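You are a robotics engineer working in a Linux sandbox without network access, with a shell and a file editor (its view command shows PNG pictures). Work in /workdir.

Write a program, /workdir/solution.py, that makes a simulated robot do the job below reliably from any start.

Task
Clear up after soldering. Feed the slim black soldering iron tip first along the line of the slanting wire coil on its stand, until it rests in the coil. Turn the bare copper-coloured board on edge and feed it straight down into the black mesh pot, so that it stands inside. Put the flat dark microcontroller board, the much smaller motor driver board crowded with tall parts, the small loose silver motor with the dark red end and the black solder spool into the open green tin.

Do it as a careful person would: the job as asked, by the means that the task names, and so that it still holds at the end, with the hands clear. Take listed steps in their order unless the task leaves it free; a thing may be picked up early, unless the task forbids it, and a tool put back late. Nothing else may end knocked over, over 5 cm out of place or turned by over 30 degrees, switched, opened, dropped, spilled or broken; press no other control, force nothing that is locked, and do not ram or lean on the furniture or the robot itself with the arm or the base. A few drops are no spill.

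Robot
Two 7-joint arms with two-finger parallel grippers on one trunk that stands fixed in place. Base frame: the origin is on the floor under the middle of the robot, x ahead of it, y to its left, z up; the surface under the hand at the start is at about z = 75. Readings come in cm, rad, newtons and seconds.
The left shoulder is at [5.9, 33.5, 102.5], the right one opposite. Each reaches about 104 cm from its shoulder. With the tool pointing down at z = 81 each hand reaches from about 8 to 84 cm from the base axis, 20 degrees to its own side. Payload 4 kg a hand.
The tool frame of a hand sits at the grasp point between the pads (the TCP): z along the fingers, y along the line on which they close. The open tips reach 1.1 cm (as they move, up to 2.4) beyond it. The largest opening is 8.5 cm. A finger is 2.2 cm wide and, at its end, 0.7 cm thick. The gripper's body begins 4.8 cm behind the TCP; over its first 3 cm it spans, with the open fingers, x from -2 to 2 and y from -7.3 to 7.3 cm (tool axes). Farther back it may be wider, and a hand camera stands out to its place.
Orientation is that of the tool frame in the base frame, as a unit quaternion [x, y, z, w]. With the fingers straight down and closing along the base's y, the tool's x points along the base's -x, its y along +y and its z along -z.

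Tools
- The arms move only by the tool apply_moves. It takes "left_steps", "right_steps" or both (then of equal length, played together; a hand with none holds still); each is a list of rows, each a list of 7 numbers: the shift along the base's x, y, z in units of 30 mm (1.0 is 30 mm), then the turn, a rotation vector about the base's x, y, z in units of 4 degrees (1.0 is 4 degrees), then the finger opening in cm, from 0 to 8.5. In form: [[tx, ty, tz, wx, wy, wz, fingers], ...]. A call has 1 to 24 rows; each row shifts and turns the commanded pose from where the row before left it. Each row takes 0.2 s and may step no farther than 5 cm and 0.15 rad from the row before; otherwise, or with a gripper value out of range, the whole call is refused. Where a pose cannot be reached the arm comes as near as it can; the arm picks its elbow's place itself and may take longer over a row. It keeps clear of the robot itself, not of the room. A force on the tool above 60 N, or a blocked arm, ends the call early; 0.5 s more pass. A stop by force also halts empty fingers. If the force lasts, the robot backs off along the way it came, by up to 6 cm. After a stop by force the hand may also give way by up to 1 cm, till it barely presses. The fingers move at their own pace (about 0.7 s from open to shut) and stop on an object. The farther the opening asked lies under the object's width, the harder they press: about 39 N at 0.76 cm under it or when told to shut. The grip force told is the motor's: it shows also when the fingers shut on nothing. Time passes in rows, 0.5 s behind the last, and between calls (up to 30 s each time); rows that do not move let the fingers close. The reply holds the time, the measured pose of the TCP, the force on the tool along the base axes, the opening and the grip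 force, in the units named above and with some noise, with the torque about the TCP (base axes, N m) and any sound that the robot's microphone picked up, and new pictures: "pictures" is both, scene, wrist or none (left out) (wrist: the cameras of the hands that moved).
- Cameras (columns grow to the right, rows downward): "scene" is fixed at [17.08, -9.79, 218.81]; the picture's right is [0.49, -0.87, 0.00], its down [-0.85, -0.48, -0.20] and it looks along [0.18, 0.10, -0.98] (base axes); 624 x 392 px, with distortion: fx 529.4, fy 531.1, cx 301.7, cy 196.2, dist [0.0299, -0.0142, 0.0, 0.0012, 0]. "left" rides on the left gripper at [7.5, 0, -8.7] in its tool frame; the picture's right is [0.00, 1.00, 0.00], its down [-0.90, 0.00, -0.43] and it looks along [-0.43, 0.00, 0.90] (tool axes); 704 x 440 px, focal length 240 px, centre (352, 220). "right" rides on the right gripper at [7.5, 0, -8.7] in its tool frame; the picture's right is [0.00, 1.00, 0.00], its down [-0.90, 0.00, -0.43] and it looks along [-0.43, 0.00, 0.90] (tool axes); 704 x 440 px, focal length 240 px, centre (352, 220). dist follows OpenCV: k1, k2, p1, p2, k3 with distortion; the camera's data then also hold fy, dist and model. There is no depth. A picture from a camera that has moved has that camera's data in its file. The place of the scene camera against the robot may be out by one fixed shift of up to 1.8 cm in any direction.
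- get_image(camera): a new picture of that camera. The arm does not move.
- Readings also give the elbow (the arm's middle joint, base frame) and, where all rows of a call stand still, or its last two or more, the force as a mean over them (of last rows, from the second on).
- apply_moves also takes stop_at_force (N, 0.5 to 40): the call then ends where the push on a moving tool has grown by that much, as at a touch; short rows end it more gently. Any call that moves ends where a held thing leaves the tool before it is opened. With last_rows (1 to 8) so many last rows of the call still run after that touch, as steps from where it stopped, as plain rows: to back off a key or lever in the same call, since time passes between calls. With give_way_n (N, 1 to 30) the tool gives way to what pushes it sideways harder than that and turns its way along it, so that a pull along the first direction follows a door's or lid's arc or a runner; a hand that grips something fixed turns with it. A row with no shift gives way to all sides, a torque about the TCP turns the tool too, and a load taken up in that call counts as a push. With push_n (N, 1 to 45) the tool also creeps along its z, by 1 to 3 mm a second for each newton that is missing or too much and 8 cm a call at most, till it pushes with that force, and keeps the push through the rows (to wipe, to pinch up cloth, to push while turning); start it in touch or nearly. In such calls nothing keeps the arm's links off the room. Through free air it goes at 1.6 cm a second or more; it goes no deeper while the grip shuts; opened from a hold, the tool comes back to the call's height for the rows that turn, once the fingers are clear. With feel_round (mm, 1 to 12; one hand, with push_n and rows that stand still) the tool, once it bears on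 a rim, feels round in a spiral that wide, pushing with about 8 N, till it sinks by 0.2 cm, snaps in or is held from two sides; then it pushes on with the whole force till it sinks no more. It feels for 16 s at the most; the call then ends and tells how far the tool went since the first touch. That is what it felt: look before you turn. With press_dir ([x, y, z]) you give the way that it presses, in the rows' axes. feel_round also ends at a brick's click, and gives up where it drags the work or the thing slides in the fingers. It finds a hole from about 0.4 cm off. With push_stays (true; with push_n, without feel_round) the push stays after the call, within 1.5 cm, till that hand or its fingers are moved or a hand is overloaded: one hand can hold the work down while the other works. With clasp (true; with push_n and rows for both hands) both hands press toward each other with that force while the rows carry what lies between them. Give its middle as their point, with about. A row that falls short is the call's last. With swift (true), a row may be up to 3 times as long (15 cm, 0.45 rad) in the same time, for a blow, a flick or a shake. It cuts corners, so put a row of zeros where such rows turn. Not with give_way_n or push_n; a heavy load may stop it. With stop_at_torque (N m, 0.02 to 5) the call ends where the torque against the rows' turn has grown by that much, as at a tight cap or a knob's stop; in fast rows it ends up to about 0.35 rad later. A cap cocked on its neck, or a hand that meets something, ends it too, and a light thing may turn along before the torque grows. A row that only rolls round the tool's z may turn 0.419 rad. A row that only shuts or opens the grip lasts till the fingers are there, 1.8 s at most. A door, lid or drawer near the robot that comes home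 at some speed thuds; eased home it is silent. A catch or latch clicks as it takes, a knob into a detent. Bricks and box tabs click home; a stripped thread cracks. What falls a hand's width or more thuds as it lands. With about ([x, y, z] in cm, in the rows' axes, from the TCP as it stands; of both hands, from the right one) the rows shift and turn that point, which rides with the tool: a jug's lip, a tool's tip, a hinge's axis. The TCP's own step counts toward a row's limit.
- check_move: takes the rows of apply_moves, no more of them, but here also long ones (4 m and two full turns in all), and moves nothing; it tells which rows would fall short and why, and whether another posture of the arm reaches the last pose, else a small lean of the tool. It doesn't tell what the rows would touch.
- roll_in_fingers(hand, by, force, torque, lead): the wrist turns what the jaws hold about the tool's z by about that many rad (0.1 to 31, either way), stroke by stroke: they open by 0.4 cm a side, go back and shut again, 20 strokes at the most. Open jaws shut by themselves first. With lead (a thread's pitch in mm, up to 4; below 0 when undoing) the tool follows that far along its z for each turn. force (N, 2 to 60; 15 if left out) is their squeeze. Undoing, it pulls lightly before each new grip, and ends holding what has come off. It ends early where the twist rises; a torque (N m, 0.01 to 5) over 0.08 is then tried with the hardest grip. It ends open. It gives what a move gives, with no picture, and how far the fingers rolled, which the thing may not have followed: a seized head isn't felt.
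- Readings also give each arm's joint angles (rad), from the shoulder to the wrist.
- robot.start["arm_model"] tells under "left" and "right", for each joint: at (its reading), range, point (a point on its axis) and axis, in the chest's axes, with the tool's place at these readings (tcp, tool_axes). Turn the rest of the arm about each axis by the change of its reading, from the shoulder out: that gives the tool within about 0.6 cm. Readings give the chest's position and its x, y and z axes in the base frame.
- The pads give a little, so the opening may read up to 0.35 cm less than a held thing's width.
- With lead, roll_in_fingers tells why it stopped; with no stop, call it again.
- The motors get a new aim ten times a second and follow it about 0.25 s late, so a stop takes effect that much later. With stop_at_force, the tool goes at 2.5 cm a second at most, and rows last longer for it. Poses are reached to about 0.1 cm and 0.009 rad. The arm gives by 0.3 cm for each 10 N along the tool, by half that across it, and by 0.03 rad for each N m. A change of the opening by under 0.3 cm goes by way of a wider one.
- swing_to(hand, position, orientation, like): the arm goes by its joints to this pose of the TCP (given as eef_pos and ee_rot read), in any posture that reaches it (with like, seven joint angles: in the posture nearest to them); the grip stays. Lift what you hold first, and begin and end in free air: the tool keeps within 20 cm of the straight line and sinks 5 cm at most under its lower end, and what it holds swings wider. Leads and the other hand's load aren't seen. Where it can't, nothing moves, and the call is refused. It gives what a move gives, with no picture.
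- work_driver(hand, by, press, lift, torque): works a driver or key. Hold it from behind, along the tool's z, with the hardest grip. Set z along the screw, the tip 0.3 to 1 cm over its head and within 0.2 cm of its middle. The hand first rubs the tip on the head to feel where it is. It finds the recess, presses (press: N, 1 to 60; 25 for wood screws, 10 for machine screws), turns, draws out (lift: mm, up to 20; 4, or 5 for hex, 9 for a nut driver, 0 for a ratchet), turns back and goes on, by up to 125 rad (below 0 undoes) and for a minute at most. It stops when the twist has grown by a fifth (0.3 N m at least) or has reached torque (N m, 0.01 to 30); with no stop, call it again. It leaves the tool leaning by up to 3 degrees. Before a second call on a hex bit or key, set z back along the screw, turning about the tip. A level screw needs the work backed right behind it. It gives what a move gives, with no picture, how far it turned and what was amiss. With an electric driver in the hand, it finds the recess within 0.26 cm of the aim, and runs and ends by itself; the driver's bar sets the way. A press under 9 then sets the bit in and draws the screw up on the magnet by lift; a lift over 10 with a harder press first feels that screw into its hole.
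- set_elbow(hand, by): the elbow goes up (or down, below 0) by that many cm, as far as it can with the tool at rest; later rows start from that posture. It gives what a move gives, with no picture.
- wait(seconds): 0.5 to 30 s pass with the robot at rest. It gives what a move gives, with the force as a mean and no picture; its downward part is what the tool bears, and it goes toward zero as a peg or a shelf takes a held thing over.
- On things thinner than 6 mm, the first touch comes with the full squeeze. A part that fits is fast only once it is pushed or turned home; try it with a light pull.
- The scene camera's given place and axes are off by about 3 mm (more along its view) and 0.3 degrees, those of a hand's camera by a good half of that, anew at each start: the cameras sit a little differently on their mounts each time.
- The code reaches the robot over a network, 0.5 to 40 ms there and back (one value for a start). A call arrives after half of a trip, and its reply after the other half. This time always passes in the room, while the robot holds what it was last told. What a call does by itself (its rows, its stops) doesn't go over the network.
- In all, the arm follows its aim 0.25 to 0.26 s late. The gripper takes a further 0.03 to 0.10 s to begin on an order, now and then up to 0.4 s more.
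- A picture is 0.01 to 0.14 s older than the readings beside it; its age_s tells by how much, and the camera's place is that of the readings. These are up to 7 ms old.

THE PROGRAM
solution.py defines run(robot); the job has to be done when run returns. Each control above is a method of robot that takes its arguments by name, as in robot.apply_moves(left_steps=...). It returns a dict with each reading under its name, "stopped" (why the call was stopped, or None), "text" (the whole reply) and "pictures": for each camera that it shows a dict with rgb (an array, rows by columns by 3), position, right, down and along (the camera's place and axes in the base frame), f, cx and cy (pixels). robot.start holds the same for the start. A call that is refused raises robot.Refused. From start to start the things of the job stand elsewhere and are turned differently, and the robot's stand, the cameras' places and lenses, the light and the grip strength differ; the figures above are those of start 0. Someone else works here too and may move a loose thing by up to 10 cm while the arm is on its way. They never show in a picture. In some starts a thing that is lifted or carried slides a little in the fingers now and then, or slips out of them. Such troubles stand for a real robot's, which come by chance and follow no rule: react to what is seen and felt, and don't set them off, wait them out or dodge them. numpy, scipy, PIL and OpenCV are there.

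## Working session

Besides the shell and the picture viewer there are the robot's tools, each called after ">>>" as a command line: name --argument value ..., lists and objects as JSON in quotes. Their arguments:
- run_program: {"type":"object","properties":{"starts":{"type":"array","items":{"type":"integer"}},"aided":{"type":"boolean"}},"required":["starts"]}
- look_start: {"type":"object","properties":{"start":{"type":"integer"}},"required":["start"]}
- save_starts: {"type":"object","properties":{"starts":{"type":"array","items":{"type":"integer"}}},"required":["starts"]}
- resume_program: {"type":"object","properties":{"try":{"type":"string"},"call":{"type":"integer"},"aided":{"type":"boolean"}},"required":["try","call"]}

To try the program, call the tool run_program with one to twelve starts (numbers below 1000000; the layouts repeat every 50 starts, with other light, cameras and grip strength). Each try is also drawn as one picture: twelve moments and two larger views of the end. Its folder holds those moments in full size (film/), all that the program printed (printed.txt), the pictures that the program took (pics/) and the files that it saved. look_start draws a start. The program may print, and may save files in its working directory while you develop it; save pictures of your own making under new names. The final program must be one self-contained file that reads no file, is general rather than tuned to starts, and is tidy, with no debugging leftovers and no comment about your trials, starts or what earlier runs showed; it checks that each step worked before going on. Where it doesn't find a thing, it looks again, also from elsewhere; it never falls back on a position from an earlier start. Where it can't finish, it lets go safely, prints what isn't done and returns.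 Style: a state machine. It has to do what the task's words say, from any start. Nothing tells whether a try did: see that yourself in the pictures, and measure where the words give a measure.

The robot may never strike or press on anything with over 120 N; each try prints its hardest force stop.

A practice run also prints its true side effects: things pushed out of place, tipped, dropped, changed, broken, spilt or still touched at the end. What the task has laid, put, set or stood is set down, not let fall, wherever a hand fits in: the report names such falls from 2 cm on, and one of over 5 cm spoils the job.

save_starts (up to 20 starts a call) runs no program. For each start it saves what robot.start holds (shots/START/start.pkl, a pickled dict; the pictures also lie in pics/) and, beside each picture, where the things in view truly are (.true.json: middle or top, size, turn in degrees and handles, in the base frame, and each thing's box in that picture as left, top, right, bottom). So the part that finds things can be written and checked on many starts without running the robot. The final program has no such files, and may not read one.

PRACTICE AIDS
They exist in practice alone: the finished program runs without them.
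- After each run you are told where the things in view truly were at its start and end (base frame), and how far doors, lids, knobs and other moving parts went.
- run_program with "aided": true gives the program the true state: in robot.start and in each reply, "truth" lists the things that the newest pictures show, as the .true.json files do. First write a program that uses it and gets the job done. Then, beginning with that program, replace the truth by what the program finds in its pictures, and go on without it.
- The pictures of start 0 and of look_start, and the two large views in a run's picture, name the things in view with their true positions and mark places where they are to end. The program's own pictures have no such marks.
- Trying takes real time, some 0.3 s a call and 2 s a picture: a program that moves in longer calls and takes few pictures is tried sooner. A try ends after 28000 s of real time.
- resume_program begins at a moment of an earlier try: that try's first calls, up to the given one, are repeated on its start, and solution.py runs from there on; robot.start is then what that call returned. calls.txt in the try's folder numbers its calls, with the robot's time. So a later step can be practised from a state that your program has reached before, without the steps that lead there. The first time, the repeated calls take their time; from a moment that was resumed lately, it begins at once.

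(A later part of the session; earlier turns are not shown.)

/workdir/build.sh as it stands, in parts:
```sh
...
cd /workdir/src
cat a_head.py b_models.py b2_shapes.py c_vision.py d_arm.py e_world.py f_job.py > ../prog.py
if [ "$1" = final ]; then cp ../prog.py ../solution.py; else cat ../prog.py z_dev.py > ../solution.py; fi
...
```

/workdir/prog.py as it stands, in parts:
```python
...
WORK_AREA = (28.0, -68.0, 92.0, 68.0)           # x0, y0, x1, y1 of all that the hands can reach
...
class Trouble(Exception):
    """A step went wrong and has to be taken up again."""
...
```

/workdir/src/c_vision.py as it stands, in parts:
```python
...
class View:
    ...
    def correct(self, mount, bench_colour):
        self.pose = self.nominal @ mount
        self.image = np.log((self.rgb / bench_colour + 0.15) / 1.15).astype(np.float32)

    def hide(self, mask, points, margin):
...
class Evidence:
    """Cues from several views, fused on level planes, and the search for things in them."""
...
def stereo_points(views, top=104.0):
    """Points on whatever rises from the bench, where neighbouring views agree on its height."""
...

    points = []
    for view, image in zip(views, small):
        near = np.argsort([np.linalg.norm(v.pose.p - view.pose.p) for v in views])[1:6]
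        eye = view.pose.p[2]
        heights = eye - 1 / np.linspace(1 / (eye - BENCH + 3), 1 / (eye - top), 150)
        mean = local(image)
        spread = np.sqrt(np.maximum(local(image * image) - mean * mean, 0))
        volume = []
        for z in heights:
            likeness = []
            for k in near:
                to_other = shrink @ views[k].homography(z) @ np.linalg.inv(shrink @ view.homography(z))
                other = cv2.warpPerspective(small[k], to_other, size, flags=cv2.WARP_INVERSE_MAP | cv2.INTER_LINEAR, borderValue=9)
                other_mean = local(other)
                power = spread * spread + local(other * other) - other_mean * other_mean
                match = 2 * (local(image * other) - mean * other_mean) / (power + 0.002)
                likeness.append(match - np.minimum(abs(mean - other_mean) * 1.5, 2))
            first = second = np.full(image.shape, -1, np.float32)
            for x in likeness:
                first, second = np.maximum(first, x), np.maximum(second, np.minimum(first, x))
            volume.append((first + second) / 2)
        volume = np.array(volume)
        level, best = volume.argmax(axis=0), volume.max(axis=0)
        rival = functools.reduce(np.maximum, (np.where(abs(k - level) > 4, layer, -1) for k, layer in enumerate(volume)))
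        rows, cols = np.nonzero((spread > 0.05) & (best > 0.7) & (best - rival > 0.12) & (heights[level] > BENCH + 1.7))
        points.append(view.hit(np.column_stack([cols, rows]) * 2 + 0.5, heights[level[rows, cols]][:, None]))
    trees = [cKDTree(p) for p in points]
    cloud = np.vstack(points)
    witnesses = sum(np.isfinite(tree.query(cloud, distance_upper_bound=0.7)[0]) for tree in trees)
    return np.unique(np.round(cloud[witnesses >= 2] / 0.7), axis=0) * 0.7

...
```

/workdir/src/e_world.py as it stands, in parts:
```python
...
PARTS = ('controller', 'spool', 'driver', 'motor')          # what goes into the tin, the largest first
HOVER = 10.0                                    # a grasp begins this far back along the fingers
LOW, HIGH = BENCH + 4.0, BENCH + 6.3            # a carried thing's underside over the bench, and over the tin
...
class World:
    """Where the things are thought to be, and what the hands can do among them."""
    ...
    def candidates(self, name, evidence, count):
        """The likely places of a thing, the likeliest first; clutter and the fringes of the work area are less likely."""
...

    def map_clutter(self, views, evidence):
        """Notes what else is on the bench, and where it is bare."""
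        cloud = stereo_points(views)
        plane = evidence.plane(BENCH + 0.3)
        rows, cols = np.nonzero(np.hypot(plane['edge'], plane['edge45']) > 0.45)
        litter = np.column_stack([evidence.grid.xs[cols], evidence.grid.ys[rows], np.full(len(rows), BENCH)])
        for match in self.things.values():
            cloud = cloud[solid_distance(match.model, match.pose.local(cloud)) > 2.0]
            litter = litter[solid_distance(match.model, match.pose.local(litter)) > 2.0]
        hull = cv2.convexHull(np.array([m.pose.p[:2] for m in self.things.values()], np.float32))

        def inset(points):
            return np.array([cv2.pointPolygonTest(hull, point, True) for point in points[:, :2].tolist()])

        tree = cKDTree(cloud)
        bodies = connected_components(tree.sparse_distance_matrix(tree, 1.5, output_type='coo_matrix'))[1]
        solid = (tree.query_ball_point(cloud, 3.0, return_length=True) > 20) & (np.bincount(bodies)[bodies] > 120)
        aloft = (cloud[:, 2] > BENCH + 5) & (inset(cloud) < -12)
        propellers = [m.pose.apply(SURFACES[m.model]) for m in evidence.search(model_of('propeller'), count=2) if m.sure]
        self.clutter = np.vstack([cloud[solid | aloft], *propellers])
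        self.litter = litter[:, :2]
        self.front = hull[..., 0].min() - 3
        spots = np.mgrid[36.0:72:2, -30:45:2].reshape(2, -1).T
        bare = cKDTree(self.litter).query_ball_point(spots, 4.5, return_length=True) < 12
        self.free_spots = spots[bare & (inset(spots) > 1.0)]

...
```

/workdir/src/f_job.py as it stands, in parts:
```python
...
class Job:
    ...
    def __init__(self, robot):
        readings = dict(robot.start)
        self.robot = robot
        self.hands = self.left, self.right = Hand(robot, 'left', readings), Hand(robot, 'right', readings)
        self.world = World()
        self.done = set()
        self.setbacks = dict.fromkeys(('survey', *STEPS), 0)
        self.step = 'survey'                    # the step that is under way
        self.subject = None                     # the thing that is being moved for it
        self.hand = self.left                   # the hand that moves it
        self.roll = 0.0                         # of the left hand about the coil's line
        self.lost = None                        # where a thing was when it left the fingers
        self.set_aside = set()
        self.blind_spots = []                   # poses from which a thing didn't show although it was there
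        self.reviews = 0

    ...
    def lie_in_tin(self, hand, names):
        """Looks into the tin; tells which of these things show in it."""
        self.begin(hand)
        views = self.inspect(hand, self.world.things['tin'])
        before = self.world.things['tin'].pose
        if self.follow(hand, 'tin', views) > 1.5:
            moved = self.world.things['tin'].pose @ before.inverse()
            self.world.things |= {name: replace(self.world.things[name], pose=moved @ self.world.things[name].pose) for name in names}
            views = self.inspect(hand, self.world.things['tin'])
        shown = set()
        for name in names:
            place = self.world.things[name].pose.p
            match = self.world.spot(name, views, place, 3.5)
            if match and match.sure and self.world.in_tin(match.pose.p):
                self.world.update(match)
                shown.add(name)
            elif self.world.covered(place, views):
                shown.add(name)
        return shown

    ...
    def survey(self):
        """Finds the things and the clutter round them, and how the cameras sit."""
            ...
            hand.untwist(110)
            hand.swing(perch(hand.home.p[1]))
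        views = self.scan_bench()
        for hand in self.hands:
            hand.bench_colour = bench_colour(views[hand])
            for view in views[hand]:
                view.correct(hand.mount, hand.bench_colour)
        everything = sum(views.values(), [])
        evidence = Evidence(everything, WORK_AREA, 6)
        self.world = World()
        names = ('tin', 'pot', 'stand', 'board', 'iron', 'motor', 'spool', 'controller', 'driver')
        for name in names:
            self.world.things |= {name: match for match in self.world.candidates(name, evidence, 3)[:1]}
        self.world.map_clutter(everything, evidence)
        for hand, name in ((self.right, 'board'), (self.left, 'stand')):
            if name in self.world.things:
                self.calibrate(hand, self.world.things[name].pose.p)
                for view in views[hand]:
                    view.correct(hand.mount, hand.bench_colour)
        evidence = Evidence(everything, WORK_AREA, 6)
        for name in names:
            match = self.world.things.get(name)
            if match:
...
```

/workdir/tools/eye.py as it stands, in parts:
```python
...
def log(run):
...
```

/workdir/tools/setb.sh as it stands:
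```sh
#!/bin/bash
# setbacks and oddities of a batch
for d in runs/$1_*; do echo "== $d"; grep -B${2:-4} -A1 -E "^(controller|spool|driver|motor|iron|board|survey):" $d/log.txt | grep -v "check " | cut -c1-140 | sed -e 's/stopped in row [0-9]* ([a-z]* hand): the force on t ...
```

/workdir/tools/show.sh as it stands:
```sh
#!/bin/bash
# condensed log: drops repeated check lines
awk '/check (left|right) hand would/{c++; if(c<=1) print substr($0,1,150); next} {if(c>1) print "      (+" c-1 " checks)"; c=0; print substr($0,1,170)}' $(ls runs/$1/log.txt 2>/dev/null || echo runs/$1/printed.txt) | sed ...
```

```bash
cd /workdir; grep -n "\.image" src/*.py | cut -c1-170; cat > /tmp/e4.py <<'EOF'
from tools.ed import *
sub('c_vision.py','''        self.image = np.log((self.rgb / bench_colour + 0.15) / 1.15).astype(np.float32)
''','''        self.logs = np.log((np.arange(256)[:, None, None] / bench_colour + 0.15) / 1.15).astype(np.float32)

    @property
    def image(self):
        return cv2.LUT(self.rgb, self.logs)
''')
sub('c_vision.py','''        volume = []
        for z in heights:
''','''        volume = np.empty((len(heights), *image.shape), np.float32)
        for layer, z in zip(volume, heights):
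''')
sub('c_vision.py','''            volume.append((first + second) / 2)
        volume = np.array(volume)
''','''            layer[:] = (first + second) / 2
''')
sub('e_world.py','''    def map_clutter(self, views, evidence):
        """Notes what else is on the bench, and where it is bare."""
        cloud = stereo_points(views)
''','''    def survey(self, views):
        """Takes the likeliest place of each thing from pictures of the whole bench, and maps the rest."""
        cloud, evidence = stereo_points(views), Evidence(views, WORK_AREA, 6)
        for name in THINGS:
            self.things |= {name: match for match in self.candidates(name, evidence, 3)[:1]}
        if len(self.things) < 3:
            raise Trouble('the things of the job do not show on the bench')
        self.map_clutter(cloud, evidence)

    def map_clutter(self, cloud, evidence):
        """Notes what else is on the bench, and where it is bare."""
''')
sub('e_world.py','''HOVER = 10.0 ''','''THINGS = ('tin', 'pot', 'stand', 'board', 'iron', 'motor', 'spool', 'controller', 'driver')     # the plainest first
HOVER = 10.0 ''')
sub('f_job.py','''        evidence = Evidence(everything, WORK_AREA, 6)
        self.world = World()
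        names = ('tin', 'pot', 'stand', 'board', 'iron', 'motor', 'spool', 'controller', 'driver')
        for name in names:
            self.world.things |= {name: match for match in self.world.candidates(name, evidence, 3)[:1]}
        self.world.map_clutter(everything, evidence)
''','''        self.world = World()
        self.world.survey(everything)
''')
sub('f_job.py','''        for name in names:
            match = self.world.things.get(name)
            if match:
                match = self.world.things[name] = refined''','''        for name in THINGS:
            match = self.world.things.get(name)
            if match:
                match = self.world.things[name] = refined''')
EOF
python3 -c "exec(open('/tmp/e4.py').read())" && ./build.sh; python3 -m tools.mem2 043_start128 | cut -c1-400
```

```text
src/c_vision.py:27:        self.image = np.log((self.rgb / bench_colour + 0.15) / 1.15).astype(np.float32)
src/c_vision.py:62:        image = cv2.warpPerspective(self.image, to_pixels, grid.shape[::-1], flags=flags, borderMode=cv2.BORDER_REPLICATE)
src/c_vision.py:279:        self.cues = cue_maps(view.image, view.past_fingers, per_cm) | {'seen': np.float32(view.past_fingers)}
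src/c_vision.py:322:    small = [cv2.resize(v.image.mean(axis=2)[:236], None, fx=0.5, fy=0.5, interpolation=cv2.INTER_AREA) for v in views]
import peak 94 now 94 MB 0.7
views peak 146 now 146 MB 1.1
clutter peak 278 now 160 MB 44.4
{'tin': (0.86, [47.7, 22.9]), 'pot': (0.58, [53.2, -31.3]), 'stand': (0.67, [62.0, -7.8]), 'board': (0.88, [43.0, -18.1]), 'iron': (0.47, [43.6, -8.7]), 'motor': (0.72, [66.5, 25.1]), 'spool': (0.8, [47.8, 44.9]), 'controller': (0.48, [50.4, 7.9]), 'driver': (0.61, [63.3, 18.8])} 4207 217
```

```bash
cd /workdir; cat tools/plan.py | head -70; tools/setb.sh 043 3 | grep -v "^--" | cut -c1-130 | awk '/043_start130/{skip=1} /043_start131/{skip=0} !skip' | head -130
```

```text
# offline dry run of the planner on true layouts
from tools.eye import *
from tools.lay2 import layout
class Fake:
    class Refused(Exception): pass
    start={'left_eef_pos':[40,42,106],'right_eef_pos':[40,-42,106],'left_ee_rot':[1,0,0,0],'right_ee_rot':[1,0,0,0],'left_grip_width':3,'right_grip_width':3,'left_joint angles':[0]*7,'right_joint angles':[0]*7}
    def check_move(s,**k): return {}
def put(h,p): h.readings[h.side+'_eef_pos']=p.p; h.readings[h.side+'_ee_rot']=Rotation.from_matrix(p.R).as_quat()
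def desc(h,g,m):
    t=m.pose@g.tool; return f'{h.side[0]}{h.azimuth(t):.0f} p{np.degrees(np.arcsin(t.R[2,0])):.0f} r{np.degrees(np.arcsin(t.R[2,1])):.0f}'+(f' w{g.width}' if g.cost>=1.5 else '')
def clutter():
    c,_=pickle.load(open('runs/026_start4/clutter.pkl','rb')); c=c[cKDTree(c).query_ball_point(c,3.0,return_length=True)>20]
    m=model_of('propeller'); return np.vstack([c,standing(63.9,58.5,28.5).apply(SURFACES[m])])
def dry(s,seed=0):
    T=layout(s); J=Job(Fake()); W=J.world; t0=time.time(); rng=np.random.default_rng(seed)
    if 'pen pot' not in T and 'pen pot_top' in T: T['pen pot']=dict(centre=T['pen pot_top']['top'],yaw=0)
    if any(v not in T for v in TR.values()): return print(s,'incomplete')
    for n in TR: W.things[n]=Match(model_of(n),standing(*tpose(T,n)),1)
    dx,dy=W.things['iron'].pose.p[:2]-(38.8,-8.8)
    W.clutter=clutter()+(dx,dy,0)
    among=cv2.convexHull(np.array([m.pose.p[:2] for m in W.things.values()],np.float32))
    W.free_spots=np.array([q for q in itertools.product(np.arange(36.0,60+dx,2),np.arange(-30.0,45,2)) if cv2.pointPolygonTest(among,q,True)>1.0])
    o=f'{s}: '
    for _ in range(20):
        try: st=J.choose().__name__
        except Trouble as e: o+=f'TROUBLE {J.step} {e}; '; J.setbacks[J.step]+=1; continue
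        n=J.subject
        if st=='review': break
        if st=='choose': continue
        m=W.things[n]
        if st=='move_aside':
            J.set_aside.add(n); w=next(J.aside_ways(n,J.hands),None)
            if not w: o+=f'NOASIDE {n}; '; continue
            pl=next(J.handy_places(w[0],load_of(m,w[1]),m.pose.p)); W.things[n]=Match(m.model,pl,1); o+=f'ASIDE {n} {desc(*w,m)} {np.linalg.norm(pl.p-m.pose.p):.0f}cm; '; continue
        c,(h,g)=next(J.ways(n,[J.hand])); J.done.add(n)
        if c>1.5 or n in PARTS and abs(g.tool.R[2,2])<0.95: o+=f'{n[:3]} {c:.1f} {desc(h,g,m)}'
        else: o+=n[:1]
        if n=='iron': W.things[n]=W.seated_iron()
        elif n=='board': del W.things[n]
        else:
            pc,pl=next(W.tin_places(h,load_of(m,g))); W.things[n]=Match(m.model,pl.shifted([*rng.normal(0,0.15,2),0]),1)
            if pc>3.0 or pl.p[2]>76 or n=="controller": o+=' @%.1f,%.1f,%.1f c%.1f'%(*W.things['tin'].pose.local(pl.p),pc)
        o+='; '
    print(o,f'{time.time()-t0:.0f}s',flush=True)
if __name__=='__main__':
    for s in sys.argv[1:]: dry(int(s))
== runs/043_start127
   [121] fingers left -0.10 w1.16 g36.8 F[0.0, 0.4, 0.2] p[42.42 -8.91 77.64] z[ 0.17  0.01 -0.98] az1
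   [122] HELD iron off [-0.64 -0.06  3.96] 0.0 w 0.0 z 79.0
   [122] 191.9 left stopped in row 6 (left hand): the held thing left the tool;  p[42.45, -8.81, 81.6] F[0.7, 0.4, -1.4] w0.0
iron: the iron left the fingers
[123] recover iron/iron t=193.3 cpu=83
   [186] 310.3 left STOP p[57.67, -20.28, 77.22] F[0.5, 0.5, 0.5] w5.74
   [188] fingers left 3.70 w3.77 g0.5 F[-1.6, 0.4, 5.9] p[ 57.67 -20.35  77.51] z[ 0.32 -0.1  -0.94] az-17
   [189] fingers left 5.70 w5.75 g0.0 F[0.1, 0.7, -0.1] p[ 57.66 -20.32  77.51] z[ 0.32 -0.1  -0.94] az-17
board: the fingers missed the board
[189] recover board/board t=315.3 cpu=91
[269] place_part controller/controller t=457.1 cpu=98
   [271] HELD controller off [-1.07 -0.09  3.92] -0.5 w 0.02 z 78.9
   [271] 464.4 left stopped in row 18 (left hand): the held thing left the tool; p[55.99, 1.82, 80.95] F[-0.1, -0.5, 0.0] w0.02
controller: the controller left the fingers
[272] recover controller/controller t=466.2 cpu=100
[325] place_part spool/spool t=562.7 cpu=110
   [327] HELD spool off [ -3.86 -10.01   7.25] -0.1 w 0.02 z 82.2
   [327] 572.8 left stopped in row 11 (left hand): the held thing left the tool; p[56.75, 27.44, 84.79] F[-0.3, 0.0, 0.2] w0.02
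spool: the spool left the fingers
[328] recover spool/spool t=574.3 cpu=115
 [251] lean 15.330169369163611;
== runs/043_start128
 [191] lean 15.849186351232197;
== runs/043_start129

== runs/043_start131
[151] hand_over board/board t=284.5 cpu=83
   [153] HELD board off [-0.87  2.2   3.57] -0.1 w 0.0 z 78.7
   [153] 288.1 left stopped in row 5 (left hand): the held thing left the tool;  p[49.31, -34.62, 81.05] F[0.2, 0.4, 0.8] w0.0
board: the board left the fingers
[154] recover board/board t=289.5 cpu=85
   [189] HELD board off [-1.09  2.99  4.08] -4.1 w 0.0 z 79.1
   [189] 346.4 left stopped in row 6 (left hand): the held thing left the tool;  p[48.11, -33.63, 81.5] F[0.9, 1.2, 0.5] w0.0
   [190] HELD board off [-1.09  2.68  4.08] -4.1 w 0.0 z 79.1
board: the board left the fingers
[190] recover board/board t=347.8 cpu=88
 [259] lean 14.176675020573338;
== runs/043_start132

== runs/043_start133
   [188] HELD board off [-1.78 -1.04  4.19] -13.3 w 0.0 z 79.5
   [188] 299.8 left stopped in row 5 (left hand): the held thing left the tool;  p[52.33, -29.64, 81.91] F[1.0, 0.8, 0.5] w0.0
   [189] HELD board off [-1.9  -1.26  4.11] -13.3 w 0.0 z 79.5
board: the board left the fingers
[189] recover board/board t=301.6 cpu=85
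[275] feed_board board/board t=448.6 cpu=91
   [280] HELD board off [-5.83 -2.64 14.15] -79.6 w 0.01 z 88.5
   [280] 462.1 right stopped in row 12 (right hand): the held thing left the tool p[61.83, -45.24, 93.1] F[0.4, 1.0, 1.0] w0.01
board: the board left the fingers
[281] recover board/board t=463.5 cpu=93
   [310] HELD board off [ 0.04  0.05 -0.01] -0.1 w 4.97 z 78.6
   [312] HELD board off [0.46 0.24 4.04] -14.1 w 4.01 z 79.1
   [313] 515.4 right stopped in row 2 (right hand): the held thing left the tool; p[55.98, -33.81, 81.44] F[0.0, -1.1, -0.1] w0.04
board: the board left the fingers
[313] recover board/board t=515.4 cpu=95
   [342] fingers right 3.70 w4.87 g38.0 F[-0.5, -0.2, 5.9] p[ 56.73 -33.78  77.4 ] z[-0.34 -0.02 -0.94] az3
   [343] HELD board off [ 0.41 -0.89  0.44] -0.3 w 0.02 z 75.6
   [343] 559.0 right stopped in row 4 (right hand): the held thing left the tool; p[56.5, -33.62, 77.97] F[-0.2, 0.7, -0.6] w0.02
board: the board left the fingers
[344] recover board/board t=560.4 cpu=97
 [439] lean 14.564888235517207;
== runs/043_start134
 [226] lean 14.848866399529886;
== runs/043_start135
 [189] lean 15.354905311368558; [299] covered True;
== runs/043_start136
   [317] fingers left 1.10 w2.36 g39.7 F[-0.4, -0.2, 0.4] p[52.26 42.73 77.97] z[-0.17 -0.05 -0.98] az-75
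   [318] HELD motor off [ 0.49 -0.64  4.  ] 21.8 w 0.0 z 78.9
   [318] 563.6 left stopped in row 6 (left hand): the held thing left the tool;  p[52.22, 42.76, 81.92] F[0.5, -0.6, 0.2] w0.0
motor: the motor left the fingers
[319] recover motor/motor t=565.1 cpu=114
 [222] lean 15.286409905184115;
== runs/043_start137
   [158] HELD board off [ 0.16  0.03 -0.1 ] -0.2 w 5.0 z 78.6
   [160] HELD board off [0.63 1.1  3.71] -0.4 w 0.0 z 78.7
   [160] 254.3 right stopped in row 4 (right hand): the held thing left the tool; p[50.54, -30.75, 81.1] F[0.1, 0.7, -0.4] w0.0
board: the board left the fingers
[161] recover board/board t=256.1 cpu=85
[269] place_part controller/controller t=451.1 cpu=93
   [271] HELD controller off [-1.26  0.85  3.84] -0.2 w 0.0 z 78.8
   [271] 456.0 left stopped in row 10 (left hand): the held thing left the tool; p[55.34, -5.71, 81.11] F[0.0, -1.2, 0.0] w0.0
controller: the controller left the fingers
[272] recover controller/controller t=457.4 cpu=95
   [324] fingers left 3.10 w4.36 g43.5 F[0.3, -0.2, 0.0] p[47.94 42.84 77.58] z[ 0.01  0.   -1.  ] az4
   [325] HELD spool off [-0.64  0.4   3.97] -0.4 w 0.0 z 79.0
   [325] 549.8 left stopped in row 6 (left hand): the held thing left the tool;  p[47.97, 42.85, 81.55] F[0.0, -0.8, -0.3] w0.0
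spool: the spool left the fingers
[326] recover spool/spool t=551.1 cpu=104
[354] place_part spool/spool t=591.7 cpu=106
   [356] HELD spool off [-2.56 -0.35  4.02] -0.1 w 0.0 z 79.0
   [356] 597.9 left stopped in row 16 (left hand): the held thing left the tool; p[57.87, 34.1, 81.37] F[-0.2, -0.1, 0.3] w0.0
spool: the spool left the fingers
[357] recover spool/spool t=599.3 cpu=108
   [441] fingers left 1.10 w2.25 g42.4 F[-0.5, -0.9, 0.9] p[63.3  47.57 78.32] z[ 0.5   0.37 -0.78] az9
   [442] HELD motor off [-0.82 -0.34  3.98] 21.9 w 0.02 z 78.4
   [442] 745.3 left stopped in row 8 (left hand): the held thing left the tool;  p[61.34, 45.82, 81.68] F[0.0, 0.6, 0.1] w0.02
motor: the motor left the fingers
[443] recover motor/motor t=746.7 cpu=124
 [253] lean 18.762261453599617; [434] WRIST left [ 0.6 1. 1. 2.1 1.1 -0.4 -1.5]; [444] WRIST left [ 0.7 0.8 1. 2.1 1.3 -0.2 -1.6];
== runs/043_start138
 [184] lean 16.236828406290588;
```

```bash
cd /workdir; tools/show.sh 043_start127 | sed -n '/take_board/,/missed/p' | head -8 | cut -c1-150; python3 -m tools.pp 043_start130:115,119,122,138; for d in runs/03[6-9]_* runs/04[023]_*; do echo -n "$(basename $d | cut -c2-3,10-):$(grep HELD $d/log.txt | awk '{gsub(/[][]/," "); m=($5*$5+$6*$6+$7*$7); if (m>0.12 && m<1.5) c++} END{print c+0}')/$(grep -c 'left the fingers' $d/log.txt) "; done
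```

```text
[175] take_board board/board t=294.1 cpu=91
   [178] spot r2.5 v1 board#1 0.99 seen 0.97 [ 57.3 -20.2  75. ] 73 err [ 0. -0.] -0.7
   [181] spot r2.5 v1 board#1 0.99 seen 0.97 [ 57.32 -20.18  75.  ] 74 err [0.02 0.02] -0.4
   TRUTH copper perfboard [57.3, -20.2, 75.1] -> [49.3, -17.8, 75.1] -106.0 0
   [186] 310.3 left STOP p[57.67, -20.28, 77.22] F[0.5, 0.5, 0.5] w5.74
   [188] fingers left 3.70 w3.77 g0.5 F[-1.6, 0.4, 5.9] p[ 57.67 -20.35  77.51] z[ 0.32 -0.1  -0.94] az-17
   [189] fingers left 5.70 w5.75 g0.0 F[0.1, 0.7, -0.1] p[ 57.66 -20.32  77.51] z[ 0.32 -0.1  -0.94] az-17
board: the fingers missed the board
3656:0/0 3659:0/0 3664:1/0 3665:3/0 3666:0/0 3667:1/1 3768:1/0 3769:0/2 3771:0/0 3773:0/0 3774:1/0 3775:0/0 3876:0/0 3877:0/0 3878:1/0 3879:0/0 3881:1/3 3883:2/1 3885:1/1 3886:0/0 3888:1/0 3889:1/1 39100:0/0 39101:0/0 39102:12/0 39103:2/2 39104:0/0 39105:0/2 39106:0/1 39107:0/1 39108:0/0 39109:0/0 40110:0/0 40111:2/0 40112:2/2 40113:0/0 40114:1/2 40115:1/0 40116:0/0 40117:3/2 40120:0/0 40155:0/0 42112:3/0 42113:0/0 42118:0/0 42119:1/0 42121:0/0 42122:1/0 42123:1/0 42124:1/1 42125:1/3 42126:3/3 43127:1/3 43128:0/0 43129:0/0 43130:0/0 43131:2/2 43132:0/0 43133:1/4 43134:0/0 43135:0/0 43136:0/1 43137:0/5 43138:0/0 
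```

View /workdir/v/pp.png

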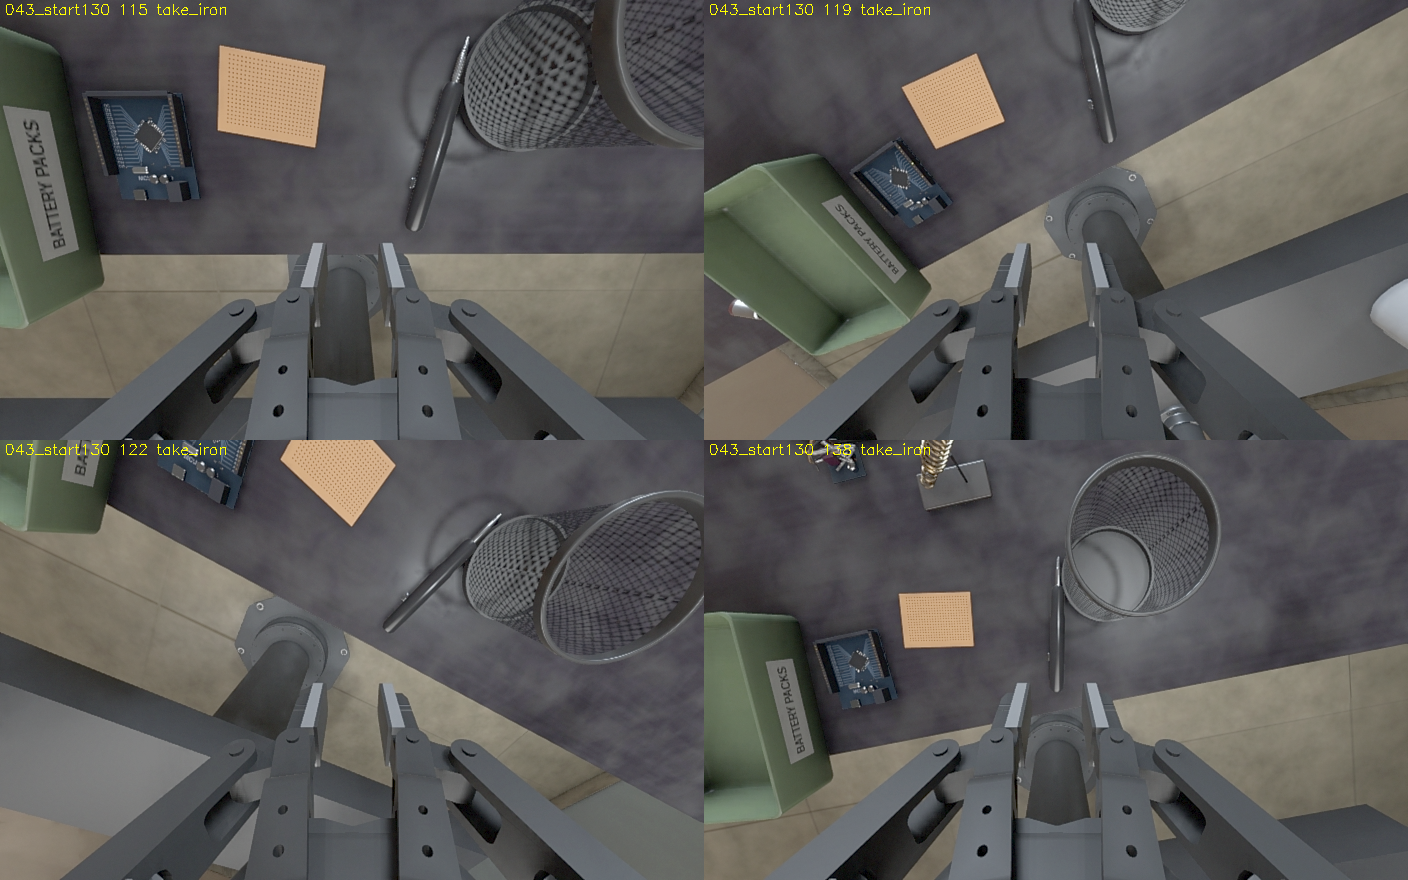

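```bash
cd /workdir && ls && wc -l src/*.py && cat build.sh && ls runs | tail -15
```

```text
build.sh
dev
pics
prog.py
runs
shots
solution.py
src
start0
tools
v
   122 src/a_head.py
   185 src/b2_shapes.py
   210 src/b_models.py
   401 src/c_vision.py
   197 src/d_arm.py
   382 src/e_world.py
   710 src/f_job.py
   104 src/z_dev.py
  2311 total
#!/bin/bash
cd /workdir/src
cat a_head.py b_models.py b2_shapes.py c_vision.py d_arm.py e_world.py f_job.py > ../prog.py
if [ "$1" = final ]; then cp ../prog.py ../solution.py; else cat ../prog.py z_dev.py > ../solution.py; fi
cd .. && python3 -c "import solution"
042_start124
042_start125
042_start126
043_start127
043_start128
043_start129
043_start130
043_start131
043_start132
043_start133
043_start134
043_start135
043_start136
043_start137
043_start138
```

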